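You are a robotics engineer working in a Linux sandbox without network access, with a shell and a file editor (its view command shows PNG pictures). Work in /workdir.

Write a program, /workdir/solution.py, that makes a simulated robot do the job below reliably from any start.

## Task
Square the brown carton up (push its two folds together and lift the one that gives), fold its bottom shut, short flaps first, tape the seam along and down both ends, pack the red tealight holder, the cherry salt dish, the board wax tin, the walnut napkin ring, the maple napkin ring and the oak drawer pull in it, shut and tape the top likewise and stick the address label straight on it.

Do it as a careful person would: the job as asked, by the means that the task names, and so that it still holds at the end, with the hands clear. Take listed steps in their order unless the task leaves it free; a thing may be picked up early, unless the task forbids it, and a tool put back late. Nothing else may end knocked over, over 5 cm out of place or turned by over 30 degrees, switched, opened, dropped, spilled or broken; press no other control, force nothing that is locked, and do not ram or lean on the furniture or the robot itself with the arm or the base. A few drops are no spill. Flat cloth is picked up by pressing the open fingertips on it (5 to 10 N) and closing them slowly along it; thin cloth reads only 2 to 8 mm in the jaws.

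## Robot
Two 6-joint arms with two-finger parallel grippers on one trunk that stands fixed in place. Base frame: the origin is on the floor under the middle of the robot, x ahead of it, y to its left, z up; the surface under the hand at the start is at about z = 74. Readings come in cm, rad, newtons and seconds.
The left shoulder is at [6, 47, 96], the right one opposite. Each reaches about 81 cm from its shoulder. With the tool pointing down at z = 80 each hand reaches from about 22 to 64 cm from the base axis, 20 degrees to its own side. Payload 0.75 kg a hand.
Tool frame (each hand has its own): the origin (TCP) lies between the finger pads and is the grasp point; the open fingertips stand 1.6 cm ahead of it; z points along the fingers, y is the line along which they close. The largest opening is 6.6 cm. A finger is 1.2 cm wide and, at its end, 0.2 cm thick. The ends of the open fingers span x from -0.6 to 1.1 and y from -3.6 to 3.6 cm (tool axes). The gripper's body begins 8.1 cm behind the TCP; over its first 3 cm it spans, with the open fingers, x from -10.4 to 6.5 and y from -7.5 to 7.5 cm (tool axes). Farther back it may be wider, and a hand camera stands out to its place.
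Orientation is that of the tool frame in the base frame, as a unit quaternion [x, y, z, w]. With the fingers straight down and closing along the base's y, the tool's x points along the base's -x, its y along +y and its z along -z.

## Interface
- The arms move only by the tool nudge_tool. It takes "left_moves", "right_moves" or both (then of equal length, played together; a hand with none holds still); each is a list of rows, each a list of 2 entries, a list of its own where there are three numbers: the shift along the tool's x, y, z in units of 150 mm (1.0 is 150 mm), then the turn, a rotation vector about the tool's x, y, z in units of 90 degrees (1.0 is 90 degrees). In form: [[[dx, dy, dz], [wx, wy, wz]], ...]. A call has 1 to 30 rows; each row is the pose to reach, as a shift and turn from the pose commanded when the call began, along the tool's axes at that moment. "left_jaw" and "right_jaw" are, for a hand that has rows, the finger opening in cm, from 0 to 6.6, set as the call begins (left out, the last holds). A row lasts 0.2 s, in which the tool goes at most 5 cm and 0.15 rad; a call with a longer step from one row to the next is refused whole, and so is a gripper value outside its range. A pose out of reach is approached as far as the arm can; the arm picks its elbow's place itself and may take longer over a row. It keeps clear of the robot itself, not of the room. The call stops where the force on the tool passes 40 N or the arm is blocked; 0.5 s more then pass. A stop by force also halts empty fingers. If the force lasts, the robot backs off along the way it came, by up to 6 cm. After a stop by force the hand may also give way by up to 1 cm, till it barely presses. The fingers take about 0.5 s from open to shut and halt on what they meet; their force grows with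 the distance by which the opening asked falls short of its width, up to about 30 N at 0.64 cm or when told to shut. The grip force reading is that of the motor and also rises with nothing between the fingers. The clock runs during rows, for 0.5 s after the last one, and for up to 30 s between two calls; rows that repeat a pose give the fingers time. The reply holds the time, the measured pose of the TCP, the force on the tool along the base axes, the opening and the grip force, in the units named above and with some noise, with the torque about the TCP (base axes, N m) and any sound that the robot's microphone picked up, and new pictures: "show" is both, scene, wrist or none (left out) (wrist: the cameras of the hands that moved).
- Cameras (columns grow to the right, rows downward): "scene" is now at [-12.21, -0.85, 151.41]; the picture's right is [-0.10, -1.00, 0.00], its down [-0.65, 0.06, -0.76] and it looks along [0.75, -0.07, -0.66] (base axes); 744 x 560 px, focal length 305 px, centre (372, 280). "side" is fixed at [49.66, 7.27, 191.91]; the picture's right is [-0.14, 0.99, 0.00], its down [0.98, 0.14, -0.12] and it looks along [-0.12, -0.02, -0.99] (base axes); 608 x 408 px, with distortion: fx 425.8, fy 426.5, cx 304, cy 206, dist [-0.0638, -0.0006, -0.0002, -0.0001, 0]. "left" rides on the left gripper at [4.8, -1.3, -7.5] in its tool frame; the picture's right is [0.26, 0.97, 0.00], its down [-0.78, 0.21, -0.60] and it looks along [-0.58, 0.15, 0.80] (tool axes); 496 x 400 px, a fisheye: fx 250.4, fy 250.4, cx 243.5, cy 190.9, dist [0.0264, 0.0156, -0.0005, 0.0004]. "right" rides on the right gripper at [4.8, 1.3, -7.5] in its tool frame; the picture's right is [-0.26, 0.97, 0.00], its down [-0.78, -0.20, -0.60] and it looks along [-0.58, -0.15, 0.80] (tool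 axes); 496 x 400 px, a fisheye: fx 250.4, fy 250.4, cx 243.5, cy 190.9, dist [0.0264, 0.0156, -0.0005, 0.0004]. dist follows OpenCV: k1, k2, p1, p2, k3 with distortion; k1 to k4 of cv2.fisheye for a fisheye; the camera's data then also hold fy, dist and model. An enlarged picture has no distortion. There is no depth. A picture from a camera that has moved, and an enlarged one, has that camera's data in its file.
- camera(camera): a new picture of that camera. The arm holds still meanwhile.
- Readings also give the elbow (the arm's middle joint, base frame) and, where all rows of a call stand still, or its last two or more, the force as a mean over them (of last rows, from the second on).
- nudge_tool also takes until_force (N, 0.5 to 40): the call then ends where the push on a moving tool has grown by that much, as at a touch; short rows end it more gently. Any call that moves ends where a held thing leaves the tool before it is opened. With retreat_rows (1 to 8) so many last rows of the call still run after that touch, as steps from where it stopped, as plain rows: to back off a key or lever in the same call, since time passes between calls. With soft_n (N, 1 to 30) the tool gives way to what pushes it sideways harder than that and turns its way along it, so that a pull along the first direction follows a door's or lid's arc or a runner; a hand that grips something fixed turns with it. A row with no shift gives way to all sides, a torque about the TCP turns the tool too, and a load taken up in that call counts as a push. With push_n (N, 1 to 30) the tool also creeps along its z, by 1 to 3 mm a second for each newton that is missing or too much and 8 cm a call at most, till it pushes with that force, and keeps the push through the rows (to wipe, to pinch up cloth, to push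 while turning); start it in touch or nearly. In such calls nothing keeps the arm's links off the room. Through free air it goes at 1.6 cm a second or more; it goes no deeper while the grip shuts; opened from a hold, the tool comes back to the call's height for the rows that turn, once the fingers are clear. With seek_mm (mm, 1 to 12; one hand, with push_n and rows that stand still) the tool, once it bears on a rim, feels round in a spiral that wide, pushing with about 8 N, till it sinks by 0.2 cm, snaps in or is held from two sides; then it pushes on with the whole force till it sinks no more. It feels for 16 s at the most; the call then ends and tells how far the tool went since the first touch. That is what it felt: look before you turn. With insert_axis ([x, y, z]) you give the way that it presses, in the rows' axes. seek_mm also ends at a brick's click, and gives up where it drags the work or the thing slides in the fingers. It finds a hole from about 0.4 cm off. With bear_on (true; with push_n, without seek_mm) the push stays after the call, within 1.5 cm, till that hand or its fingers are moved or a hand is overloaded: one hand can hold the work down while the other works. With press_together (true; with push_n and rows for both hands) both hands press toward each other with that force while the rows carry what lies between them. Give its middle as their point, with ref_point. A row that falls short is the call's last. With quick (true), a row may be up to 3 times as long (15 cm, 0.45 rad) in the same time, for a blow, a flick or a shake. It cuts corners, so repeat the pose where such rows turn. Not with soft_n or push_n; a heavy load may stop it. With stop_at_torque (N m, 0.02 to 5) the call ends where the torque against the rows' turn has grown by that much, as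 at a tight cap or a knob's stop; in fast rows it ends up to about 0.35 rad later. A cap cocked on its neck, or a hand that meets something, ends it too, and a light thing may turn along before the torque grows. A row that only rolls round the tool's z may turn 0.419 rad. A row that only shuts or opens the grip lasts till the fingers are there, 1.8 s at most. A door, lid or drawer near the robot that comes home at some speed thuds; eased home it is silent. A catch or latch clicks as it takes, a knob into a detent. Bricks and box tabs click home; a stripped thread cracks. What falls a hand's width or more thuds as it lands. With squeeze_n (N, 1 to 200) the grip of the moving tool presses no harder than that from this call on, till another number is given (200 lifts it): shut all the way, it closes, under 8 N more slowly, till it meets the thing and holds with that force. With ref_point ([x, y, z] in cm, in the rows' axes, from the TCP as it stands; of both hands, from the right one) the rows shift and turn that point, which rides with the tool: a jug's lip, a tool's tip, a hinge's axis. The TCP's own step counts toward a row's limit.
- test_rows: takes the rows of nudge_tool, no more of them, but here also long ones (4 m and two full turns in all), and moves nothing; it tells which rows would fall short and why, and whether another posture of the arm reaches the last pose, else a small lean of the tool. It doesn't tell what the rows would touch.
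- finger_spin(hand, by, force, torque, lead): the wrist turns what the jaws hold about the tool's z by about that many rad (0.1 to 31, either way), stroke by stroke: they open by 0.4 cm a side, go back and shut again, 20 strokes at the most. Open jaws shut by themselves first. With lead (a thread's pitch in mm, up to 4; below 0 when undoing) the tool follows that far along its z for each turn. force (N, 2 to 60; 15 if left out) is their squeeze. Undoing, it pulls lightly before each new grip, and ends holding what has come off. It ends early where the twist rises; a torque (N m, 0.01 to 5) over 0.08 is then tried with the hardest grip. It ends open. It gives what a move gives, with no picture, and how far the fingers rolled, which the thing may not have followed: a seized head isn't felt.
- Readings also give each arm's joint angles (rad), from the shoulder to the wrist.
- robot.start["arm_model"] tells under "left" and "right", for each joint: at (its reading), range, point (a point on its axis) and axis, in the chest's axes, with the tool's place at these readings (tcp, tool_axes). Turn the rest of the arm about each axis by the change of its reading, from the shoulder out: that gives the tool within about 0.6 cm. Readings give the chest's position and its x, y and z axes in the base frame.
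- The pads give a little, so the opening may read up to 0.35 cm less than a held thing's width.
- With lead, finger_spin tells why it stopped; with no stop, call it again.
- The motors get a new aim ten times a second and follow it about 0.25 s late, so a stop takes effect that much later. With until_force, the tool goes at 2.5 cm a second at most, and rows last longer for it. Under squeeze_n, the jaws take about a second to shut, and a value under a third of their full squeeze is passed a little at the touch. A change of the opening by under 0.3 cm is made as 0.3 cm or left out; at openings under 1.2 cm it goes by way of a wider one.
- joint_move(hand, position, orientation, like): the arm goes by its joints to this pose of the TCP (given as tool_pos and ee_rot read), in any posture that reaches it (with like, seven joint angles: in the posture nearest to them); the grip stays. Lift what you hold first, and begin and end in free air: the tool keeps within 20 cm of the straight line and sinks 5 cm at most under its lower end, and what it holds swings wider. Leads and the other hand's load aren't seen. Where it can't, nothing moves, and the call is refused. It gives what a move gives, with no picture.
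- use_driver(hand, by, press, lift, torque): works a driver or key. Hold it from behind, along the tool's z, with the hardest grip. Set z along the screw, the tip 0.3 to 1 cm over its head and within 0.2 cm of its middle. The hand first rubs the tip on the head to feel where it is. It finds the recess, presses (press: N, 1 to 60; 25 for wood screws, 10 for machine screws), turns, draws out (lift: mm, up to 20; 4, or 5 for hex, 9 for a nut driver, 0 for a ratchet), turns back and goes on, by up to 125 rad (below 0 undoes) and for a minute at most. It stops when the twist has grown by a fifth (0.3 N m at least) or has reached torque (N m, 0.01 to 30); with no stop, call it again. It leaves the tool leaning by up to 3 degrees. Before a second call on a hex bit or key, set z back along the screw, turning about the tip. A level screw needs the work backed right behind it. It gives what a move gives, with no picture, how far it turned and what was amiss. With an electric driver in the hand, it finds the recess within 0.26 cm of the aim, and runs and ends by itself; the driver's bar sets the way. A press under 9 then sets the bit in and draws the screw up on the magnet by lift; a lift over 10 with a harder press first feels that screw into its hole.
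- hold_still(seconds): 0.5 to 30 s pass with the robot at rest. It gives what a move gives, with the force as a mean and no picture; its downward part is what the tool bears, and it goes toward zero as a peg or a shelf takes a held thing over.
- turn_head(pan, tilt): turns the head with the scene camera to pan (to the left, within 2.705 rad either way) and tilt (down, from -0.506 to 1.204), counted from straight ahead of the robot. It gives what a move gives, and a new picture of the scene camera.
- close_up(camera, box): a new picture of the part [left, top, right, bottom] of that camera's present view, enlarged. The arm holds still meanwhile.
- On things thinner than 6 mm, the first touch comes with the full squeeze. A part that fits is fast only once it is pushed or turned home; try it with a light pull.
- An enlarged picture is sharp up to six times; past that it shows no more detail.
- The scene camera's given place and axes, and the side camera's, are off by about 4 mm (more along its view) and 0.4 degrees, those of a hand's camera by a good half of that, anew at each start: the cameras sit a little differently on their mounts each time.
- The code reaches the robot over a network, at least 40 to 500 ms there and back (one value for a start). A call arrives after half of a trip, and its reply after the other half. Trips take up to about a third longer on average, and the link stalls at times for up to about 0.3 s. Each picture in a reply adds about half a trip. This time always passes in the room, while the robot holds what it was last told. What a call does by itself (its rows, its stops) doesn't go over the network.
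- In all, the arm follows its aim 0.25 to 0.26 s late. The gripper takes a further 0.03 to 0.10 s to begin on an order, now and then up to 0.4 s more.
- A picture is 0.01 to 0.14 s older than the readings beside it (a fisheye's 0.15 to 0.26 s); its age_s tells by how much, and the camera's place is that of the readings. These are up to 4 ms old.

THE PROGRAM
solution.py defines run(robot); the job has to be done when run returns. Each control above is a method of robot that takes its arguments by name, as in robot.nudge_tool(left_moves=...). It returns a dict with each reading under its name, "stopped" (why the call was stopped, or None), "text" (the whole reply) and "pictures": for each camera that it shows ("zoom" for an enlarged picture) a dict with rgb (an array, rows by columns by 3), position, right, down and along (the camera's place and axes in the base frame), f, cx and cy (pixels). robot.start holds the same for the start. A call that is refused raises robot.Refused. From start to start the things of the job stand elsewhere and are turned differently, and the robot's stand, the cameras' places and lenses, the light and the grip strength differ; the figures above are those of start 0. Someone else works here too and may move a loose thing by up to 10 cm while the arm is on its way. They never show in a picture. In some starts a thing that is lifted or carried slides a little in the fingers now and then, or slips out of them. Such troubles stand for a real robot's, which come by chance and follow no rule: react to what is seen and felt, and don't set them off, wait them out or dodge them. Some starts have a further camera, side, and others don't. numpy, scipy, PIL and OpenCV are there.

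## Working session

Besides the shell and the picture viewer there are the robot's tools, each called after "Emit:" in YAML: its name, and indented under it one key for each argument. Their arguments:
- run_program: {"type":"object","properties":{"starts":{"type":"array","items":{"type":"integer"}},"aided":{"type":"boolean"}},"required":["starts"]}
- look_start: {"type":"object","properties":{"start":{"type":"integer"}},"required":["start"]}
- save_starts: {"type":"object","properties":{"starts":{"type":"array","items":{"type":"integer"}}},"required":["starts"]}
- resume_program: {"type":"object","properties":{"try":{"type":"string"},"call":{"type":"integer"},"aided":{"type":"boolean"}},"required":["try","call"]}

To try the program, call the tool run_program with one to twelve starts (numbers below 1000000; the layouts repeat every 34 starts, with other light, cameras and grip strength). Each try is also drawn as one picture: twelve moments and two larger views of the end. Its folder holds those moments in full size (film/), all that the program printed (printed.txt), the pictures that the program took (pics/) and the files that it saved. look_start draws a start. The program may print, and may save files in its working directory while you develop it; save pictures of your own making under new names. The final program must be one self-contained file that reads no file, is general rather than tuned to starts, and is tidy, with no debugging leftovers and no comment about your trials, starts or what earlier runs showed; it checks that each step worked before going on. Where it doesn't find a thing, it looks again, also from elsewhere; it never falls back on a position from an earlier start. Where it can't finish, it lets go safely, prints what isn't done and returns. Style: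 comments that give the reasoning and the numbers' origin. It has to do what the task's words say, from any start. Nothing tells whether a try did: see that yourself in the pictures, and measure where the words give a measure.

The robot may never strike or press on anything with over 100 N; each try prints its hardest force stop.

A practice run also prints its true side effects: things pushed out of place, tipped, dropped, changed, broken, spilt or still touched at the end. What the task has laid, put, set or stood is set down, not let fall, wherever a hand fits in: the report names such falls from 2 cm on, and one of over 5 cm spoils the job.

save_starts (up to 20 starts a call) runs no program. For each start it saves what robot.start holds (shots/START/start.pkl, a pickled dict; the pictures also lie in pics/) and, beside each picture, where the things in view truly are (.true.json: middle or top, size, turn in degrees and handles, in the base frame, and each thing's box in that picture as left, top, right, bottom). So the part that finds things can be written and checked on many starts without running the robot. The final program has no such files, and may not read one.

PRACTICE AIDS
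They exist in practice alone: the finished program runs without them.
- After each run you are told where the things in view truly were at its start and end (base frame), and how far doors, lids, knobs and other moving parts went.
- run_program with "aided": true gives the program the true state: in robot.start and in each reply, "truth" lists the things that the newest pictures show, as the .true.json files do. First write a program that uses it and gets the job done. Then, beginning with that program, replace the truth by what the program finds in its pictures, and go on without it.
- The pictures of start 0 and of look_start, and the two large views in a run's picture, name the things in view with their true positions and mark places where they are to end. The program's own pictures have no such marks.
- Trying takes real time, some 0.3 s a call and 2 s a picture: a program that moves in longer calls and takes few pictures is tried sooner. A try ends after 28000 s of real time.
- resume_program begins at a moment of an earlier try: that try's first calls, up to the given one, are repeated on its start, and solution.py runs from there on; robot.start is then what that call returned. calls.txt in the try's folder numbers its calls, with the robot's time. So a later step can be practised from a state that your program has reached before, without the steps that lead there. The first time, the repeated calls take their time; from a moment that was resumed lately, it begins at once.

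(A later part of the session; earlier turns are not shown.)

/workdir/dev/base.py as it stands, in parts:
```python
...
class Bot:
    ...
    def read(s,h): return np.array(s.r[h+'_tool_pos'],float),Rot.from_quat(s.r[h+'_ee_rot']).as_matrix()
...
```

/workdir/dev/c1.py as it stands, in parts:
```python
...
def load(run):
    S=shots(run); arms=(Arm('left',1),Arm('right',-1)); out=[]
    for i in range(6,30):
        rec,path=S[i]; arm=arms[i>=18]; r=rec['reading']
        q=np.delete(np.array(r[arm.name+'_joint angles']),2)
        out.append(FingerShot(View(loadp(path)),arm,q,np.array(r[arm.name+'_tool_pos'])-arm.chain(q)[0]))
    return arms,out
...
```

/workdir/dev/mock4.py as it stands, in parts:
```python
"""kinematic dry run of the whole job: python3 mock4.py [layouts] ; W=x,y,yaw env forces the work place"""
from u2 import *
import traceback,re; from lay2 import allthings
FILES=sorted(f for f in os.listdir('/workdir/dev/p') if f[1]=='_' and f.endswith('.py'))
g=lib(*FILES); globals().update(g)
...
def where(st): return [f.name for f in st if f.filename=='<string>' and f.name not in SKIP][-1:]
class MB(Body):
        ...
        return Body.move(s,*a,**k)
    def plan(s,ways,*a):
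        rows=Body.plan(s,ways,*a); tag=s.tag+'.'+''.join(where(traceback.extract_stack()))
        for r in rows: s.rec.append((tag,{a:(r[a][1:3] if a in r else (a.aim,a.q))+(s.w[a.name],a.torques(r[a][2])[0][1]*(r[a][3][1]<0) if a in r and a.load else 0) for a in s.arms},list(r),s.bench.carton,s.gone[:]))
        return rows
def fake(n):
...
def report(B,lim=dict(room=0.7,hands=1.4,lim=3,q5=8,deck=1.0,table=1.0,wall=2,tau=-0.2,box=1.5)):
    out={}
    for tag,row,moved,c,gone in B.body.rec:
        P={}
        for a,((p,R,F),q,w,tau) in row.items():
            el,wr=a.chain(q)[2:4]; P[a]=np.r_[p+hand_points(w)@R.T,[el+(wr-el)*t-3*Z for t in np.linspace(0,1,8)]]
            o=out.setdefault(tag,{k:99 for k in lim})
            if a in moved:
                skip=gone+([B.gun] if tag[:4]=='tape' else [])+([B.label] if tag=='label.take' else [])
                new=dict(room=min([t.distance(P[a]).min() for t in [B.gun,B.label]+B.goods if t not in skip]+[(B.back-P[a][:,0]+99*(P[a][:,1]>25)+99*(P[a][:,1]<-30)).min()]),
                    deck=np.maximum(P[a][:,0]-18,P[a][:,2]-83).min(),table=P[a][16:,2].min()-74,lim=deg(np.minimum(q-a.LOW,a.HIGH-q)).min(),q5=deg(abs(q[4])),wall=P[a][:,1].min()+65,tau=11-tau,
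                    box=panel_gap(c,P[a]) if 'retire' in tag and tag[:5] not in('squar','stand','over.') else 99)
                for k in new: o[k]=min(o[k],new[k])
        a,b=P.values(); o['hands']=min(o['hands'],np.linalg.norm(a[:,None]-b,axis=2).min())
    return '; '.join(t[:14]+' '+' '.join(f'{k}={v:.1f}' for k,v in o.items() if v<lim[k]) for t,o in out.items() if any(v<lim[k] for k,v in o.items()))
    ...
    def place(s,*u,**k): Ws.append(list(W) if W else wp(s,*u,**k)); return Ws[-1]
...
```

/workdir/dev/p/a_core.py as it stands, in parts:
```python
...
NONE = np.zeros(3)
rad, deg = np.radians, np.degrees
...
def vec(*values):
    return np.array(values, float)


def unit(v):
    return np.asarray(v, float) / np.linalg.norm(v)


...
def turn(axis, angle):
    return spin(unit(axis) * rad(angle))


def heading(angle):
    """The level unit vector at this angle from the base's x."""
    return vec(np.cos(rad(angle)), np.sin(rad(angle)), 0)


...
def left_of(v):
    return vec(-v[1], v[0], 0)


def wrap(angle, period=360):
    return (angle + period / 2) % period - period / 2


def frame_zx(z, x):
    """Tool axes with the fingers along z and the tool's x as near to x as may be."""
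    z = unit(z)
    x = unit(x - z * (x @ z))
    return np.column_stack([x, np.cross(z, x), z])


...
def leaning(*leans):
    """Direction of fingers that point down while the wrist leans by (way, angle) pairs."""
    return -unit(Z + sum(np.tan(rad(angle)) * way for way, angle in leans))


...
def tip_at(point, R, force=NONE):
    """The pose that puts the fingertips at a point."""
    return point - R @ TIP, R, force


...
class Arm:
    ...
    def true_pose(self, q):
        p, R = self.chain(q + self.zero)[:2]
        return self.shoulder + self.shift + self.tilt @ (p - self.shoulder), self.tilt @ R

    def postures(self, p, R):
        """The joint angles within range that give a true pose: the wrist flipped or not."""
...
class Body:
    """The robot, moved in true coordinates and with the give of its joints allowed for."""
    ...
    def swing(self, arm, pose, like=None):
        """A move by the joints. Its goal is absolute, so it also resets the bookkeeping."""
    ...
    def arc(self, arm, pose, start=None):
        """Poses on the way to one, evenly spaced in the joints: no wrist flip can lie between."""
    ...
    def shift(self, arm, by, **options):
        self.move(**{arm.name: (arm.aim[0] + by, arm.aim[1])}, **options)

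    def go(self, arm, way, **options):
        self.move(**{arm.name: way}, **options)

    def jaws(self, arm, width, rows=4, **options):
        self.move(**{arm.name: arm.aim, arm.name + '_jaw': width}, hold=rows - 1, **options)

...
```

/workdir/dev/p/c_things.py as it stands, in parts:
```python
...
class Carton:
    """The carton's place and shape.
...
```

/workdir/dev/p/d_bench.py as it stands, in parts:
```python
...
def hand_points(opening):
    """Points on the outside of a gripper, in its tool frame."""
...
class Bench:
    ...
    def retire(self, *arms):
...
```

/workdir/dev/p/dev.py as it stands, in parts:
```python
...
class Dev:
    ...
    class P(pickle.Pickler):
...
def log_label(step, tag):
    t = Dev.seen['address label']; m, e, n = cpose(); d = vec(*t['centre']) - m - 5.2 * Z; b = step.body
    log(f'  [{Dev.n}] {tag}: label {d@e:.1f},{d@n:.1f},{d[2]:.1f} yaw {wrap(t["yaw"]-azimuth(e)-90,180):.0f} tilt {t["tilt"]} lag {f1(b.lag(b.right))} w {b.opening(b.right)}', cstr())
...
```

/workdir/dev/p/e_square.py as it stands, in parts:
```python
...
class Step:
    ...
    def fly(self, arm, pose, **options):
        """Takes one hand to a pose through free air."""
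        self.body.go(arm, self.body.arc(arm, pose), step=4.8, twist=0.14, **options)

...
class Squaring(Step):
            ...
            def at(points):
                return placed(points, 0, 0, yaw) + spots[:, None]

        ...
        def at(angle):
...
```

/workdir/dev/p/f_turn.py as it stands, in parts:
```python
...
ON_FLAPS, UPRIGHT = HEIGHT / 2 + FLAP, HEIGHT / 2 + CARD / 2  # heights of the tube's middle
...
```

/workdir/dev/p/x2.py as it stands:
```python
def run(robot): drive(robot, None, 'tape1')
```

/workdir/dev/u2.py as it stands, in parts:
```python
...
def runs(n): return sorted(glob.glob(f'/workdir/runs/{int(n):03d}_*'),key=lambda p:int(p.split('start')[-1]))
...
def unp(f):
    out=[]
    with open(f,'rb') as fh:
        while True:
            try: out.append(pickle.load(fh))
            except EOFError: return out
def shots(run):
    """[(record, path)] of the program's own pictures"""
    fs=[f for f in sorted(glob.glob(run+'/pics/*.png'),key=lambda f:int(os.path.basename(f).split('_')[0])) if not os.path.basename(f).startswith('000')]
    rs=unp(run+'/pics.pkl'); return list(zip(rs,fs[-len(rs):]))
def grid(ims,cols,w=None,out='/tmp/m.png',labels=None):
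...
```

View /tmp/m.png

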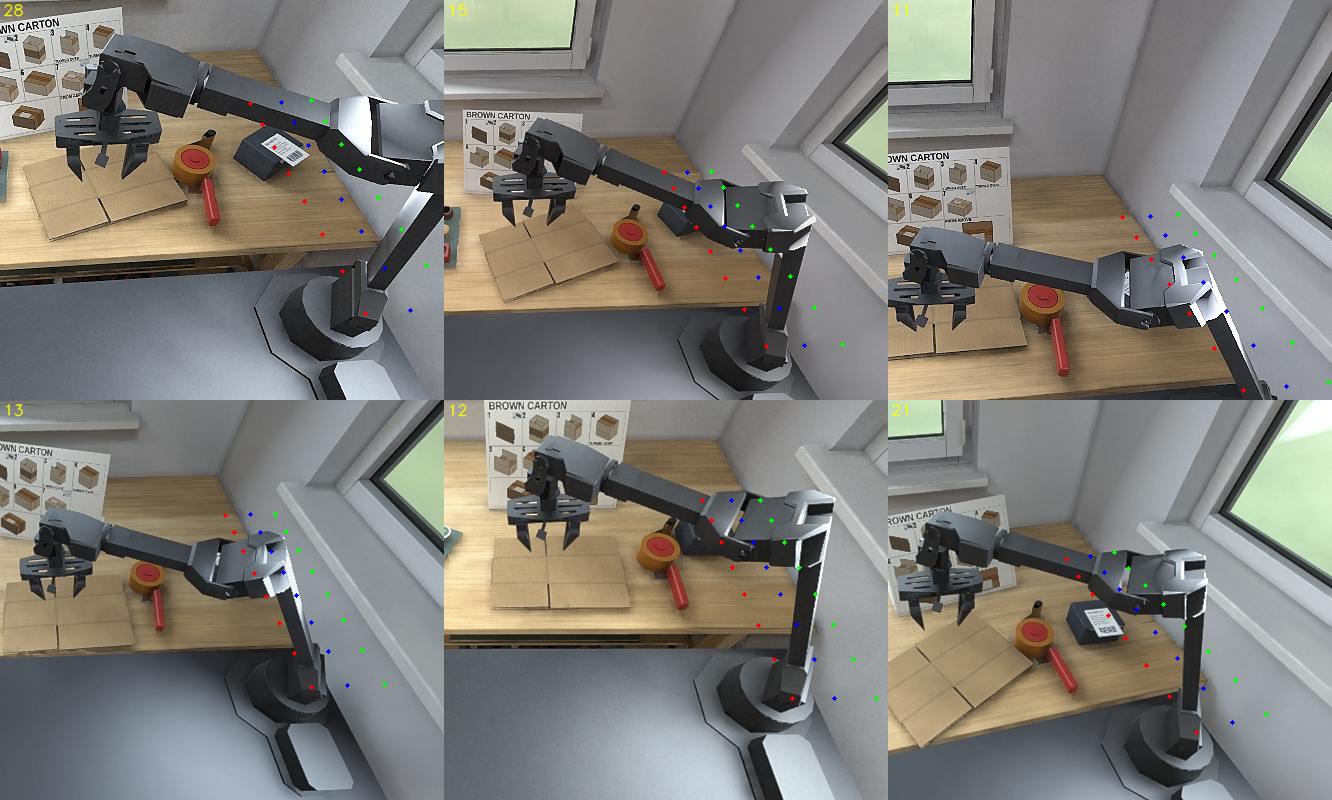

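```bash
cd /workdir/dev; cat > p/j_label.py <<'E'


# ---------------------------------------------------------------------------------------------
# The label
# ---------------------------------------------------------------------------------------------

class Labelling(Step):
    NIP = vec(-3.6, 0, 7.5)  # 1.4 cm in from the end that overhangs the feeder's peel bar

    def __init__(self, bench):
        super().__init__(bench)
        self.slant = None  # of the fingers to the label's length

    def nipping(self, way, tilt):
        """One finger over the other, for a label that points along a way and is tilted down."""
        ahead = turn(Z, self.slant) @ way
        return turn(left_of(way), tilt) @ frame_zx(ahead, -left_of(ahead))

    def take(self):
        body, right, label = self.body, self.right, self.bench.label
        self.bench.spot(label)
        # The slant keeps the wrist off the wall beside the feeder, and within reach at the carton.
        self.slant = min(-15, -wrap(label.place[2]))
        way, spot = heading(label.place[2]), label.at(self.NIP)
        R = self.nipping(way, 30)
        body.swing(right, tip_at(spot - 4 * way + 12 * Z, R), like=right.FLIPPED)
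        body.go(right, [tip_at(spot - 4 * way + 2 * Z, R), tip_at(spot - 3 * way + 0.3 * Z, R)], step=2, right_jaw=2.6)
        body.go(right, tip_at(spot, R), step=1)
        body.jaws(right, 0, rows=6, squeeze_n=200)
        log_label(self, 'nipped')
        body.go(right, [tip_at(spot - back * way + up * Z, R)
                        for back, up in ((1, 0.5), (3, 1.5), (5.5, 4), (6.5, 9), (4, 14))], step=0.7)
        log_label(self, 'peeled')

    def stick(self):
        """Lays the label on the right long flap, free end first, and presses it on bit by bit."""
        body, left, right, carton = self.body, self.left, self.right, self.carton
        way, middle = -carton.e, carton.top - 4.1 * carton.n + 0.1 * Z
        R, pressing = self.nipping(way, 35), frame_zx(leaning((carton.n, 38)), -carton.n)

        def press(along):
            spot = middle + along * way
            body.go(left, [tip_at(spot + 2 * Z, pressing), tip_at(spot + Z, pressing),
                           tip_at(spot, pressing, 8 * Z)], step=1)

        def release():
            body.go(left, (left.aim[0] + 2 * Z, pressing), step=1)

        body.swing(right, tip_at(vec(42, -32, 102), self.nipping(Y, 60)), like=right.NATURAL)
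        body.go(right, body.arc(right, tip_at(middle - 1.5 * way + 11 * Z, R)), step=3, twist=0.1)
        log_label(self, 'above')
        body.go(right, [tip_at(middle + along * way + up * Z, R) for along, up in (
            (-1.5, 7), (-1.8, 5.5), (-2.6, 3.5), (-3.3, 1.8), (-3.5, 1.2))], step=1)
        log_label(self, 'laid')
        self.fly(left, tip_at(middle + 3 * way + 7 * Z + 2 * carton.n, pressing), left_jaw=0)
        press(3.5)
        release()
        press(1)
        body.jaws(right, 0.8, rows=5)
        body.go(right, [tip_at(middle - 6 * way + 1.5 * Z, R), tip_at(middle - 7 * way + 6 * Z, R)], step=0.7)
        body.shift(right, 6 * Z - 8 * carton.n)
        self.bench.retire(right)
        for along in (-1.5, -4):
            release()
            press(along)
        release()
        body.shift(left, 12 * Z + 12 * carton.n)
        self.bench.retire(left)
        log_label(self, 'stuck')

    def run(self):
        self.take()
        self.stick()
E
cat > /tmp/t3.py <<'E'
import sys; sys.path.insert(0,'/workdir/dev')
from mock4 import *
def one(n):
    B=fake(n); B.carton=Carton([36,0,-30]+[90]*9,UPRIGHT); B.body.tag='label'; e=''
    try: Labelling(B).run()
    except Trouble as t: e=f' !{"".join(where(traceback.extract_tb(t.__traceback__)))}: {t}'
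    R=B.body.right; Q=np.array([deg(r[1][R][1]) for r in B.body.rec if 'stick' in r[0]])
    wall=min((r[1][R][0][0]+hand_points(2)@r[1][R][0][1].T)[:,1].min() for r in B.body.rec)-B.label.place[1]
    s=report(B,dict(room=1,hands=1.4,lim=5,q5=10,deck=1.0,table=1.0,wall=-99,tau=0,box=1.5))+e
    return f"{n} y{B.label.place[2]:.0f} wall {wall:.0f} {s}"+(f' {Q.min(0).round()} {Q.max(0).round()}' if n<2 else '')
from multiprocessing import Pool
with Pool(2) as p: print(' | '.join(p.map(one,range(34))))
E
OMP_NUM_THREADS=1 python3 /tmp/t3.py
```

```text
0 y2 wall -5  [   9.  -32.   67. -148.  -90.  -40.] [ 35.  47. 123.   0.  89.   9.] | 1 y-2 wall -6  [   9.  -32.   67. -148.  -90.  -40.] [ 35.  47. 123.   0.  89.   9.] | 2 y-36 wall -4 label.take room=0.4 | 3 y-25 wall -4  | 4 y0 wall -11  | 5 y345 wall -7  | 6 y3 wall -5  | 7 y-5 wall -5  | 8 y-10 wall -9  | 9 y10 wall -7  | 10 y-34 wall -4  | 11 y32 wall -11  | 12 y0 wall -4  | 13 y29 wall -11  | 14 y0 wall -11  | 15 y17 wall -9  | 16 y-35 wall -3  | 17 y-18 wall -9  | 18 y0 wall -4  | 19 y10 wall -7  | 20 y-29 wall 1  | 21 y-4 wall -3  | 22 y11 wall -8  | 23 y-11 wall -2  | 24 y11 wall -8 label.take lim=2.8 | 25 y16 wall -9  | 26 y14 wall -9  | 27 y360 wall -10  | 28 y32 wall -11  | 29 y-8 wall -2  | 30 y-9 wall -2  | 31 y21 wall -10  | 32 y1 wall -9  | 33 y0 wall -6 
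```

```bash
cd /workdir/dev; python3 - <<'E'
def sub(f,a,b):
    s=open(f).read(); assert a in s,(f,a); open(f,'w').write(s.replace(a,b))
sub('mock4.py','''    def plan(s,ways,*a):''','''    def swing(s,arm,*a,**k):
        q0=arm.q; Body.swing(s,arm,*a,**k); tag=s.tag+'.sw_'+''.join(where(traceback.extract_stack())); p0,p1=arm.true_pose(q0)[0],arm.aim[0]; dev=0; low=0
        for t in np.linspace(0,1,15):
            q=q0+(arm.q-q0)*t; P=arm.true_pose(q); u=unit(p1-p0+1e-6); d=P[0]-p0; dev=max(dev,np.linalg.norm(d-u*np.clip(d@u,0,np.linalg.norm(p1-p0)))); low=max(low,min(p0[2],p1[2])-P[0][2])
            qq=q.copy(); qq[4]=max(abs(q[4]),.3)*np.sign(q[4]+1e-9)
            s.rec.append((tag,{a:((P+(NONE,),qq) if a is arm else (a.aim,a.q))+(s.w[a.name],0) for a in s.arms},[arm],s.bench.carton,s.gone[:]))
        s.swings=getattr(s,'swings',[])+[(tag,round(dev),round(low))]
    def plan(s,ways,*a):''')
sub('mock4.py',"if 'retire' in tag and tag[:5] not in('squar','stand','over.')","if ('retire' in tag or 'sw_' in tag) and tag[:5] not in('squar','stand')")
s=open('/tmp/t3.py').read().replace("+e\n","+e+str([w[1:] for w in B.body.swings if w[1]>17 or w[2]>4] or '')\n"); open('/tmp/t3.py','w').write(s)
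E
OMP_NUM_THREADS=1 python3 /tmp/t3.py
```

```text
0 y2 wall -12 [(30, 0)] [   9.  -32.   67. -150.  -90.  -40.] [ 35.  47. 141.   0.  89.  31.] | 1 y-2 wall -10 [(30, 0)] [   9.  -32.   67. -150.  -90.  -40.] [ 35.  47. 146.   0.  89.  27.] | 2 y-36 wall -5 label.take room=0.4[(30, 0)] | 3 y-25 wall -5 [(30, 0)] | 4 y0 wall -13 [(30, 0)] | 5 y345 wall -8 [(30, 0)] | 6 y3 wall -12 [(30, 0)] | 7 y-5 wall -9 [(30, 0)] | 8 y-10 wall -11 [(30, 0)] | 9 y10 wall -15 [(30, 0)] | 10 y-34 wall -5 [(30, 0)] | 11 y32 wall -11 [(26, 0)] | 12 y0 wall -9 [(30, 0)] | 13 y29 wall -11 [(27, 0)] | 14 y0 wall -13 [(30, 0)] | 15 y17 wall -9 [(29, 0)] | 16 y-35 wall -5 [(30, 0)] | 17 y-18 wall -10 [(30, 0)] | 18 y0 wall -10 [(30, 0)] | 19 y10 wall -7 [(30, 0)] | 20 y-29 wall 0 [(30, 0)] | 21 y-4 wall -9 [(30, 0)] | 22 y11 wall -8 [(30, 0)] | 23 y-11 wall -5 [(30, 0)] | 24 y11 wall -13 label.take lim=2.8[(30, 0)] | 25 y16 wall -9 [(30, 0)] | 26 y14 wall -9 [(30, 0)] | 27 y360 wall -13 [(30, 0)] | 28 y32 wall -11 [(26, 0)] | 29 y-8 wall -6 [(30, 0)] | 30 y-9 wall -7 [(30, 0)] | 31 y21 wall -10 [(29, 0)] | 32 y1 wall -12 [(30, 0)] | 33 y0 wall -11 [(30, 0)]
```

```bash
cd /workdir/dev; cat > /tmp/t4.py <<'E'
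import sys; sys.path.insert(0,'/workdir/dev')
from mock4 import *
B=fake(0); L,R=B.body.arms; S=Labelling(B)
for W in [(36,0,-30),(37,2,-27),(35,-1,-34)]:
  c=Carton(list(W)+[90]*9,UPRIGHT); way=-c.e; middle=c.top-4.1*c.n
  for S.slant in (-15,-25,-34):
    print(W,S.slant,[[deg(q).round().astype(int).tolist()[2:] for q in R.postures(*tip_at(middle+al*way+up*Z-sd*c.n,S.nipping(way,35))[:2])] for al,up,sd in ((-1.5,14,16),(-3.5,1.2,0),(-7,6,0))])
E
OMP_NUM_THREADS=1 python3 /tmp/t4.py
```

```text
(36, 0, -30) -15 [[[110, 53, 87, 137], [110, -127, -87, -43]], [[75, 57, 80, 140], [75, -123, -80, -40]], [[67, 55, 88, 146], [67, -125, -88, -34]]]
(36, 0, -30) -25 [[[119, 59, 80, 132], [119, -121, -80, -48]], [[87, 65, 70, 131], [87, -115, -70, -49]], [[81, 61, 77, 138], [81, -119, -77, -42]]]
(36, 0, -30) -34 [[[126, 67, 73, 127], [126, -113, -73, -53]], [[97, 76, 63, 122], [97, -104, -63, -58]], [[91, 70, 68, 130], [91, -110, -68, -50]]]
(37, 2, -27) -15 [[[102, 52, 90, 138], [102, -128, -90, -42]], [[63, 55, 85, 144], [63, -125, -85, -36]], [[52, 54, 93, 150], [52, -126, -93, -30]]]
(37, 2, -27) -25 [[[111, 58, 82, 133], [111, -122, -82, -47]], [[77, 63, 74, 136], [77, -117, -74, -44]], [[69, 60, 81, 142], [69, -120, -81, -38]]]
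(37, 2, -27) -34 [[[119, 65, 75, 128], [119, -115, -75, -52]], [[87, 72, 65, 127], [87, -108, -65, -53]], [[81, 67, 71, 134], [81, -113, -71, -46]]]
(35, -1, -34) -15 [[[118, 55, 83, 138], [118, -125, -83, -42]], [[85, 59, 75, 137], [85, -121, -75, -43]], [[79, 56, 82, 143], [79, -124, -82, -37]]]
(35, -1, -34) -25 [[[126, 62, 75, 133], [126, -118, -75, -47]], [[96, 69, 66, 128], [96, -111, -66, -52]], [[91, 64, 72, 135], [91, -116, -72, -45]]]
(35, -1, -34) -34 [[[133, 70, 69, 128], [133, -110, -69, -52]], [[105, 80, 59, 118], [105, -100, -59, -62]], [[100, 73, 64, 127], [100, -107, -64, -53]]]
```

```bash
cd /workdir/dev; python3 - <<'E'
def sub(f,a,b):
    s=open(f).read(); assert a in s,(f,a); open(f,'w').write(s.replace(a,b))
sub('p/j_label.py','''        body.swing(right, tip_at(vec(42, -32, 102), self.nipping(Y, 60)), like=right.NATURAL)
        body.go(right, body.arc(right, tip_at(middle - 1.5 * way + 11 * Z, R)), step=3, twist=0.1)
''','''        beside = tip_at(middle - 1.5 * way + 16 * Z - 18 * carton.n, R)
        body.swing(right, beside, like=max(right.postures(*beside[:2]), key=lambda q: q[4]))
        body.go(right, tip_at(middle - 1.5 * way + 11 * Z, R), step=3, twist=0.1)
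''')
E
OMP_NUM_THREADS=1 python3 /tmp/t3.py; cd p; echo "def run(robot): drive(robot, 'over', 'label', '076')" > x2.py; ./mk [a-w]_*.py dev.py x2.py
```

```text
0 y2 wall -12 [(10, 6)] [   9.  -32.   67. -113.   27.    9.] [ 35.  47. 141.  57.  90. 151.] | 1 y-2 wall -10 [(10, 6)] [   9.  -32.   67. -101.   35.    9.] [ 35.  47. 146.  57.  90. 151.] | 2 y-36 wall -4 label.take room=0.4[(10, 6)] | 3 y-25 wall -5 [(10, 5)] | 4 y0 wall -13 [(11, 6)] | 5 y345 wall -8 [(11, 6)] | 6 y3 wall -12 [(8, 5)] | 7 y-5 wall -9 [(9, 5)] | 8 y-10 wall -11 [(11, 6)] | 9 y10 wall -15 [(10, 5)] | 10 y-34 wall -4 [(10, 5)] | 11 y32 wall -12 [(8, 6)] | 12 y0 wall -9 [(8, 5)] | 13 y29 wall -11 [(8, 6)] | 14 y0 wall -13 [(11, 6)] | 15 y17 wall -9 [(9, 6)] | 16 y-35 wall -4 [(10, 5)] | 17 y-18 wall -9 [(10, 5)] | 18 y0 wall -10 [(8, 5)] | 19 y10 wall -8 [(8, 5)] | 20 y-29 wall 0 [(10, 6)] | 21 y-4 wall -9  | 22 y11 wall -8 [(8, 5)] | 23 y-11 wall -5 [(10, 6)] | 24 y11 wall -13 label.take lim=2.8 | 25 y16 wall -9 [(8, 5)] | 26 y14 wall -9 [(8, 5)] | 27 y360 wall -13 [(11, 6)] | 28 y32 wall -11 [(9, 6)] | 29 y-8 wall -6 [(9, 6)] | 30 y-9 wall -7 [(10, 6)] | 31 y21 wall -10 [(8, 6)] | 32 y1 wall -12 [(10, 6)] | 33 y0 wall -11 [(10, 6)]
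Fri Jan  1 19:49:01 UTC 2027
```

Emit:
resume_program:
  try: "076_start5"
  call: 164
  aided: true

```text
start 5: the program ran to its end; ended at 949 s after 189 calls; force stops 0; side effects: none; picture: runs/077_start5/film.png
truly, at the start (base frame, cm): brown carton middle [42.3, 10.5, 74.2], turned -74.0 degrees; red tealight holder middle [46.3, 31.6, 76.9], turned 86.0 degrees; brown carton inside top [38.0, 9.3, 82.3], turned -74.0 degrees; cherry salt dish middle [64.3, 39.1, 76.7], turned 86.0 degrees; board wax tin middle [47.0, 40.4, 76.3], turned 86.0 degrees; walnut napkin ring middle [63.6, 30.3, 76.7], turned 86.0 degrees; maple napkin ring middle [55.6, 39.7, 76.7], turned 86.0 degrees; oak drawer pull middle [55.0, 31.0, 76.9], turned 86.0 degrees; address label middle [51.6, -45.1, 81.5], turned -105.0 degrees; brown carton back bottom flap middle [38.0, -7.4, 75.1], turned to 0.0 degrees (shut 90.0, open 0.0); brown carton front bottom flap middle [33.6, 8.0, 74.2], turned to 0.0 degrees (shut 90.0, open 0.0); brown carton left wall middle [41.5, 13.4, 74.8], turned to 2.0 degrees (shut 90.0, open 0.0); brown carton left bottom flap middle [33.1, 11.0, 74.8], turned to 0.0 degrees (shut 90.0, open 0.0); brown carton left top flap middle [49.9, 15.9, 74.8], turned to 0.0 degrees (shut 90.0, open 0.0); order board middle [55.3, 35.3, 74.6], turned 86.0 degrees; brown carton back wall middle [46.8, -4.8, 75.1], turned to 178.0 degrees (shut 90.0, open 0.0)
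truly, at the end (base frame, cm): brown carton middle [32.3, -7.5, 79.2], turned 151.0 degrees; red tealight holder middle [38.6, 3.0, 76.0], turned 59.0 degrees; brown carton inside top [36.3, -0.4, 74.8], turned 151.0 degrees; cherry salt dish middle [32.9, 6.5, 76.2], turned -173.0 degrees; board wax tin middle [48.6, 33.2, 76.3], turned 86.0 degrees; walnut napkin ring middle [29.2, -0.2, 76.2], turned -159.0 degrees; maple napkin ring middle [40.0, -5.9, 76.2], turned 88.0 degrees; oak drawer pull middle [34.4, -3.1, 76.1], turned 87.0 degrees; address label middle [34.4, -4.1, 84.5], turned 60.0 degrees; label feeder middle [54.8, -45.9, 77.7], turned -105.0 degrees; order board middle [55.3, 35.4, 74.6], turned 86.0 degrees; red tape gun middle [51.4, -27.0, 76.9], turned -4.0 degrees
truly, parts that move: brown carton back bottom flap turns from 90 (shut) to 0 (open) degrees: 0 at the start, -5.2 to 90.3 on the way, 90 at the end; brown carton front bottom flap turns from 90 (shut) to 0 (open) degrees: 0 at the start, -2.4 to 90.4 on the way, 90 at the end; brown carton left wall turns from 90 (shut) to 0 (open) degrees: 2 at the start, 2 to 135 on the way, 89.9 at the end; brown carton left bottom flap turns from 90 (shut) to 0 (open) degrees: 0 at the start, 0 to 154.1 on the way, 89.7 at the end; brown carton left top flap turns from 90 (shut) to 0 (open) degrees: 0 at the start, 0 to 138.8 on the way, 90 at the end; brown carton back wall turns from 90 (shut) to 0 (open) degrees: 178 at the start, 45 to 178 on the way, 90.1 at the end; brown carton front top flap turns from 90 (shut) to 0 (open) degrees: 0 at the start, -87.1 to 90.3 on the way, 90.3 at the end; brown carton back top flap turns from 90 (shut) to 0 (open) degrees: 0 at the start, -86.3 to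 90.3 on the way, 90.2 at the end
```

```bash
cd /workdir; dev/LL 077 . 170 | grep -vE "short (-3|10|35|65|90|115)|long [0-8][0-9]?:|long -"
```

```text
#### runs/077_start5
restored /workdir/runs/076_start5/ck_tape1.pkl 0.1
free place [  1.4   2.1  38.5   0.  -21. ]
  [168] squeezed: l lag 0.1,-0.1,0.4 w 4.51 | r lag 0.0,-0.1,-0.0 w 4.5 | C 36.0,0.5,13.2 y-31 t90 w89
  [170] set down: l lag -0.1,-0.0,0.2 w 4.52 | r lag 0.2,-0.2,0.4 w 4.48 | C 37.0,-0.2,11.4 y73 t91 w89
  [174] squeezed: l lag 0.2,0.0,0.2 w 4.55 | r lag 0.0,-0.0,0.1 w 4.44 | C 37.2,-0.2,11.4 y61 t91 w89
  [176] set down: l lag -0.0,0.0,0.0 w 4.55 | r lag 0.1,-0.1,0.2 w 4.48 | C 38.8,-0.1,5.3 y-21 t90 w89
free place [  1.4   1.8  36.5   0.  -30. ]
  [185] seen 36.7,-0.1,-29.4,90.0 [ 0  0  2 -2] fit 0.73 | C 36.9,-0.2,5.2 y-30 t90 w89 t lnan r0 f1 b1
== over at call 185
  [192] seen 36.1,-0.6,-28.9,90.0 [-48   0 -47  -1] fit 0.73 | C 36.2,-0.8,5.2 y-29 t90 w89 t lnan r0 f-49 b-48
== spread at call 192
  [197] cherry salt dish: l lag -0.0,0.1,-0.0 w 5.44 | C 36.1,-0.7,5.2 y-29 t90 w89
  [201] in: l lag -0.2,0.0,-0.1 w 5.44 | C 36.1,-0.7,5.2 y-29 t90 w89
     salt(-6.0,3.3,0.7)t0 C 36.1,-0.7,5.2 y-29 t90 w89
  [208] red tealight holder: l lag -0.1,0.1,-0.0 w 5.14 | C 36.1,-0.7,5.2 y-29 t90 w89
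  [212] in: l lag 0.1,0.1,0.1 w 5.14 | C 36.1,-0.7,5.2 y-29 t90 w89
     salt(-6.0,3.3,0.7)t0 teal(0.1,3.5,0.4)t0 C 36.1,-0.7,5.2 y-29 t90 w89
  [220] board wax tin: l lag -0.2,0.1,-0.0 w 0.0 | C 36.1,-0.7,5.2 y-29 t90 w89
  [225] in: l lag 0.0,0.1,0.1 w 0.0 | C 36.1,-0.7,5.2 y-29 t90 w89
     salt(-6.0,3.3,0.7)t0 teal(0.1,3.5,0.4)t0 C 36.1,-0.7,5.2 y-29 t90 w89
  [232] walnut napkin ring: l lag -0.0,0.2,-0.0 w 4.55 | C 36.1,-0.7,5.2 y-29 t90 w89
  [236] in: l lag -0.2,-0.0,0.1 w 4.55 | C 36.1,-0.7,5.2 y-29 t90 w89
     salt(-6.3,4.4,0.7)t0 teal(0.1,3.5,0.4)t0 napk(-6.2,-3.1,0.7)t0 C 36.1,-0.7,5.2 y-29 t90 w89
  [243] oak drawer pull: l lag -0.0,-0.1,0.1 w 3.92 | C 36.1,-0.7,5.2 y-29 t90 w89
  [247] in: l lag -0.1,-0.0,0.1 w 3.92 | C 36.1,-0.7,5.2 y-29 t90 w89
     salt(-6.3,4.4,0.7)t0 teal(0.3,4.0,0.4)t0 napk(-6.2,-3.1,0.7)t0 draw(-0.2,-3.3,0.4)t0 C 36.1,-0.7,5.2 y-29 t90 w89
  [255] maple napkin ring: l lag -0.1,0.0,0.1 w 4.58 | C 36.1,-0.7,5.2 y-29 t90 w89
  [260] in: l lag -0.1,0.0,0.1 w 4.58 | C 36.1,-0.7,5.2 y-29 t90 w89
     salt(-6.3,4.4,0.7)t0 teal(0.3,4.0,0.4)t0 napk(-6.2,-3.1,0.7)t0 draw(-0.2,-3.3,0.4)t0 napk(6.0,-3.1,0.7)t0 C 36.1,-0.7,5.2 y-29 t90 w89
  [265] seen 36.0,-0.6,-28.8,90.0 [-48  -1 -46  -1] fit 0.72 | C 36.2,-0.8,5.2 y-29 t90 w89 t lnan r0 f-49 b-48
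== pack at call 265
  [274] short 138: t l136 r139 fnan bnan | lag 0.2,0.1,0.1 -0.3,0.1,-0.1 C 36.2,-0.7,5.2 y-28 t90 w89
  [275] short 149: t l139 r139 fnan bnan | lag 0.8,-0.1,0.5 -0.8,0.6,0.0 C 36.1,-0.6,5.2 y-29 t90 w89
  [278] short free: t l82 r83 f-49 b-48 | lag -0.0,-0.0,0.1 -0.1,0.1,0.1 C 36.1,-0.8,5.2 y-30 t90 w89
  [287] long 91: t l90 r90 f90 b90 | lag 0.4,0.5,0.0 -0.2,-0.2,0.0 C 36.1,-0.2,5.2 y-29 t90 w89
  [291] above: t l87 r87 f52 b52 | lag -0.1,-0.0,0.0 -0.2,-0.0,-0.1 C 36.1,-0.2,5.2 y-29 t90 w90
  [292] held: t l90 r90 f90 b90 | lag 0.0,0.0,0.1 -0.2,-0.1,-0.1 C 36.1,-0.2,5.2 y-29 t90 w90
  [292] held: l lag 0.0,0.0,0.1 w 6.46 | C 36.1,-0.2,5.2 y-29 t90 w90
== shut2 at call 292
  [297] gun gripped: r lag 0.0,0.1,0.1 w 2.17 | C 36.1,-0.2,5.2 y-29 t90 w90
  [299] stands: roller 40.0,-13.5,-0.7 rigid 40.6,-14.6,-1.0 p70 lean 14 lag 0.1,0.1,0.3 w 2.17 snap f90 b90 C 36.1,-0.2,5.2 y-29 
  [301] (14.1, -2.6, 92, 0, 0): roller 13.9,0.8,-2.5 rigid 13.8,-0.5,-2.8 p93 lean 4 lag -0.3,0.1,-0.3 w 2.17  f90 b90 C 36.1,-0.2,5.2 y-29 
  [302] (12.6, -2.6, 103, 0, 0): roller 12.6,1.3,-2.1 rigid 12.4,-0.2,-2.3 p103 lean 5 lag -0.0,0.1,0.1 w 2.17  f90 b90 C 36.1,-0.2,5.2 y-29 
  [303] (12.6, -2.6, 103, 7, 0): roller 12.8,1.5,-2.0 rigid 9.2,0.1,-0.0 p104 lean 5 lag 0.4,-0.2,0.3 w 2.48 rip f90 b90 C 36.1,-0.2,5.2 y-29 
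  [304] (12.6, -1.3, 103, 7, 0): roller 12.7,1.0,-1.2 rigid 9.1,-0.5,0.8 p104 lean 4 lag 0.2,-0.3,-0.1 w 2.48 rip f90 b90 C 36.1,-0.2,5.2 y-29 
  [305] (8.3, 2.6, 90, 0, 0): roller 8.5,0.6,2.0 rigid 8.2,-0.6,2.3 p90 lean 3 lag 0.0,-0.1,-0.4 w 2.18  f90 b90 C 36.1,-0.2,5.2 y-29 
  [306] (8.3, 1.35, 90, 0, 8): roller 9.2,0.6,1.4 rigid 9.2,-0.1,1.6 p88 lean 3 lag 0.2,-0.1,0.3 w 2.18 rip f90 b90 C 36.1,-0.2,5.2 y-29 
  [307] (6.5, 1.35, 88, 0, 8): roller 8.1,-0.1,1.4 rigid 8.3,-0.5,1.6 p85 lean 2 lag 0.3,-0.5,0.3 w 2.17 rip f90 b90 C 36.1,-0.2,5.2 y-29 
  [311] (0, 1.35, 82, 0, 8): roller 0.5,0.3,1.4 rigid 0.5,-0.3,1.6 p81 lean 3 lag 0.1,-0.2,0.2 w 2.17 rip,rip f90 b90 C 36.1,-0.2,5.2 y-29 
  [312] (-8.5, 1.35, 72, 0, 8): roller -8.3,0.2,1.4 rigid -8.4,-0.1,1.5 p73 lean 1 lag 0.4,0.0,0.2 w 2.17 rip,rip,rip f90 b90 C 36.1,-0.2,5.2 y-29 
  [313] (-14, 2.3, 50, 0, 0): roller -13.6,0.3,2.5 rigid -13.8,-0.0,2.7 p50 lean 2 lag 0.1,0.1,0.3 w 2.17  f90 b90 C 36.1,-0.2,5.2 y-29 
  [314] (-12.6, -1.3, 35, 0, 0): roller -12.7,0.0,-1.3 rigid -12.8,-0.1,-1.3 p35 lean 1 lag -0.2,0.1,0.1 w 2.17  f90 b90 C 36.1,-0.2,5.2 y-29 
  [315] (-12.6, -1.3, 35, -6, 0): roller -12.7,-0.3,-1.1 rigid -10.9,0.1,1.5 p36 lean 0 lag -0.3,0.2,0.5 w 2.42 rip f90 b90 C 36.1,-0.2,5.2 y-29 
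  [316] (-12.6, -4.8, 35, -6, 0): roller -12.8,-0.7,-5.0 rigid -10.7,-0.1,-2.1 p36 lean -0 lag -0.3,0.1,0.2 w 2.44 rip f90 b90 C 36.1,-0.2,5.2 y-29 
  [317] (-14.6, -4, 45, 0, 0): roller -17.8,-1.3,-6.6 rigid -14.8,-0.6,-4.6 p57 lean -2 lag -0.1,-0.1,-0.4 w 2.44  f90 b90 C 36.1,-0.2,5.2 y-29 
  [318] (-16, 7, 75, 0, 0): roller -18.1,0.7,6.6 rigid -16.2,-0.3,7.0 p81 lean 3 lag -0.2,0.2,-0.0 w 2.3 snap f90 b90 C 36.1,-0.2,5.2 y-29 
  [319] away: roller -13.0,-19.2,7.4 rigid -11.6,-20.0,8.0 p74 lean 4 lag 0.2,0.0,-0.0 w 2.28 snap f90 b90 C 36.1,-0.2,5.2 y-29 
== tape2 at call 329
  [334] nipped: label 35.4,-31.6,-2.3 yaw 14 tilt 0 lag 0.2,0.1,0.6 w 0.13 C 36.1,-0.3,5.2 y-29 t90 w90
  [335] peeled: label 30.5,-33.0,8.8 yaw 13 tilt 39 lag -0.1,0.0,-0.1 w 0.01 C 36.1,-0.3,5.2 y-29 t90 w90
  [337] above: label -1.0,-4.3,8.9 yaw -1 tilt 44 lag -0.1,0.0,0.3 w 0.01 C 36.1,-0.2,5.2 y-29 t90 w90
  [338] laid: label -0.1,-4.2,1.2 yaw 0 tilt 1 lag -0.1,0.2,0.1 w 0.01 C 36.2,-0.2,5.2 y-29 t90 w90
  [353] stuck: label 0.2,-4.2,0.1 yaw -1 tilt 0 lag -0.0,-0.1,-0.2 w 0.83 C 36.3,-0.4,5.2 y-29 t90 w90
== label at call 353
```

```bash
cd /workdir/dev
python3 - <<'E'
from u2 import *
r=runs(77)[0]; S=shots(r); ims=[];lab=[]
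for rec,f in S:
    t=rec['truth']['board wax tin']; print(rec['n'],os.path.basename(f),t['centre'],'board wax tin' in rec['now'],rec['reading']['left_tool_pos'],rec['reading']['time'])
    if 214<rec['n']<222: ims.append(f); lab.append(rec['n'])
grid(ims,3,w=420,labels=lab)
E
grep -n "" ../runs/077_start5/calls.txt | sed -n '50,58p' | cut -c1-200; cat ../runs/077_start5/printed.txt | head
```

```text
185 227_zoom.png [47.0, 40.4, 76.3] True [24.93, 43.58, 103.99] 473.4
192 235_zoom.png [47.0, 40.4, 76.3] True [24.97, 43.54, 103.94] 497.5
194 237_zoom.png [47.0, 40.4, 76.3] True [64.01, 39.26, 91.77] 503.2
205 249_zoom.png [47.0, 40.4, 76.3] True [46.1, 31.85, 92.0] 530.0
217 262_zoom.png [47.0, 40.4, 76.3] True [46.85, 40.65, 92.14] 561.0
229 275_zoom.png [48.6, 33.2, 76.3] True [63.45, 30.7, 91.93] 595.4
240 287_zoom.png [48.6, 33.2, 76.3] True [55.0, 31.36, 92.13] 623.8
252 300_zoom.png [48.6, 33.2, 76.3] True [55.6, 40.16, 92.15] 655.9
265 314_zoom.png [48.6, 33.2, 76.3] True [24.96, 43.62, 104.09] 694.4
295 346_zoom.png [48.6, 33.2, 76.3] True [32.2, 1.77, 86.13] 776.9
330 383_zoom.png [48.6, 33.2, 76.3] True [24.7, 43.71, 103.95] 887.1
50:50 89.1 s nudge_tool
51:51 89.5 s close_up
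52:52 92.1 s nudge_tool
53:53 92.5 s close_up
54:54 97.2 s nudge_tool
55:55 98.7 s close_up
56:56 99.6 s close_up
57:57 100.7 s close_up
58:58 101.6 s close_up
```

```bash
cd /workdir/dev; python3 - <<'E'
from u2 import *
r=runs(77)[0]
for m in unp(r+'/moves.pkl'):
    if 212<m['n']<224: print(m['n'],m['reading']['time'],m['reading']['left_tool_pos'],m['reading']['left_force'],m['reading']['left_gripper_width'],len(m['rows']), m['rows'][-1]['left'][1][0].round(1))
S=shots(r); grid([f for rec,f in S if rec['n'] in (217,229)]+[r+'/film/'+f for f in sorted(os.listdir(r+'/film'))[:0]],2,w=600)
print(sorted(os.listdir(r+'/film')))
E
```

```text
213 548.1 [37.18, 2.45, 77.8] [0.2, -1.1, 1.2] 5.95 1 [37.2  1.8 78.1]
214 551.0 [36.71, 1.05, 96.64] [1.4, -1.5, -2.1] 5.94 10 [36.8  0.7 96.2]
216 561.0 [46.85, 40.65, 92.14] [4.4, -0.2, 0.7] 6.6 40 [46.6 40.5 91.8]
218 563.6 [46.9, 40.95, 81.58] [1.2, -0.2, 1.4] 6.6 5 [46.6 40.5 81.3]
219 565.3 [46.74, 41.17, 78.04] [-0.6, 0.7, 1.8] 6.6 4 [46.6 40.5 77.8]
220 568.8 [46.73, 41.18, 77.97] [0.0, -0.6, 0.4] 0.0 1 [46.6 40.5 77.8]
221 570.9 [46.76, 40.81, 96.07] [0.7, 0.6, -2.9] 0.0 6 [46.6 40.5 95.8]
223 582.8 [39.67, -0.78, 96.54] [-4.5, 6.4, -1.7] 0.0 49 [39.9 -1.  96.2]
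['00_0s.png', '01_41s.png', '02_78s.png', '03_103s.png', '04_150s.png', '05_213s.png', '06_311s.png', '07_438s.png', '08_611s.png', '09_721s.png', '10_843s.png', '11_949s.png']
```

View /tmp/m.png

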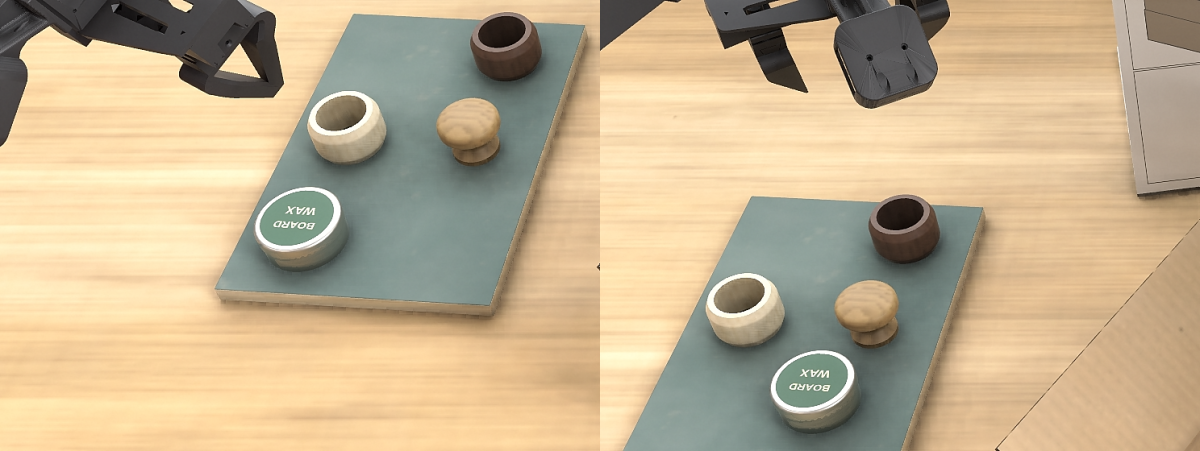

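```bash
cd /workdir/dev; cat ../shots/0/pics/*left.json; echo; grep -l '"left"\|"right"' ../runs/0[3-6]*/pics/*zoom.json 2>/dev/null | head -3; python3 - <<'E'
import pickle
s=pickle.load(open('/workdir/shots/0/start.pkl','rb')); print({k:(v if k!='rgb' else v.shape) for k,v in s['pictures']['left'].items()}); print(s['left_tool_pos'],s['left_ee_rot'])
E
grep -h -o "stopped: .*" ../runs/*/log.txt | sed 's/[0-9.]\+/N/g' | sort | uniq -c | sort -rn | head -12 | cut -c1-220
```

```text
{"position": [32.6, 34.15, 110.28], "right": [-0.2544, 0.9671, 0.0076], "down": [0.7816, 0.201, 0.5904], "along": [0.5694, 0.1561, -0.8071], "f": 250.4, "cx": 243.5, "cy": 190.9, "fy": 250.4, "dist": [0.0264, 0.0156, -0.0005, 0.0004], "model": "fisheye", "age_s": 0.232}
../runs/030_start27/pics/036_zoom.json
../runs/030_start27/pics/046_zoom.json
../runs/030_start27/pics/049_zoom.json
{'position': array([ 32.6 ,  34.15, 110.28]), 'right': array([-0.2544,  0.9671,  0.0076]), 'down': array([0.7816, 0.201 , 0.5904]), 'along': array([ 0.5694,  0.1561, -0.8071]), 'f': 250.4, 'cx': 243.5, 'cy': 190.9, 'fy': 250.4, 'dist': array([ 0.0264,  0.0156, -0.0005,  0.0004]), 'model': 'fisheye', 'age_s': 0.232, 'rgb': (400, 496, 3)}
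[37.23, 35.49, 102.64] [0.001, 1.0, 0.003, -0.005]
     21 stopped: row N (right hand): TOUCH
     18 stopped: row N (left hand): TOUCH
      8 stopped: row N (left hand): the arm was blocked (hand on something outside)
      4 stopped: row N (left hand): passed its limit at N N (the readings are from after the stop)
      3 stopped: row N (right hand): the arm was blocked
      3 stopped: row N (right hand): passed its limit at N N (the readings are from after the stop)
      2 stopped: stopped in row N (right hand): the force on the tool changed by as much as was asked; the commanded pose now l
      1 stopped: stopped in row N (left hand): the force on the tool passed its limit at N N (the readings are from after the stop); the commanded pose is now the measured one
      1 stopped: stopped in row N (left hand): the force on the tool changed by as much as was asked; the commanded pose now li
      1 stopped: row N (right hand): the held thing left the tool
```

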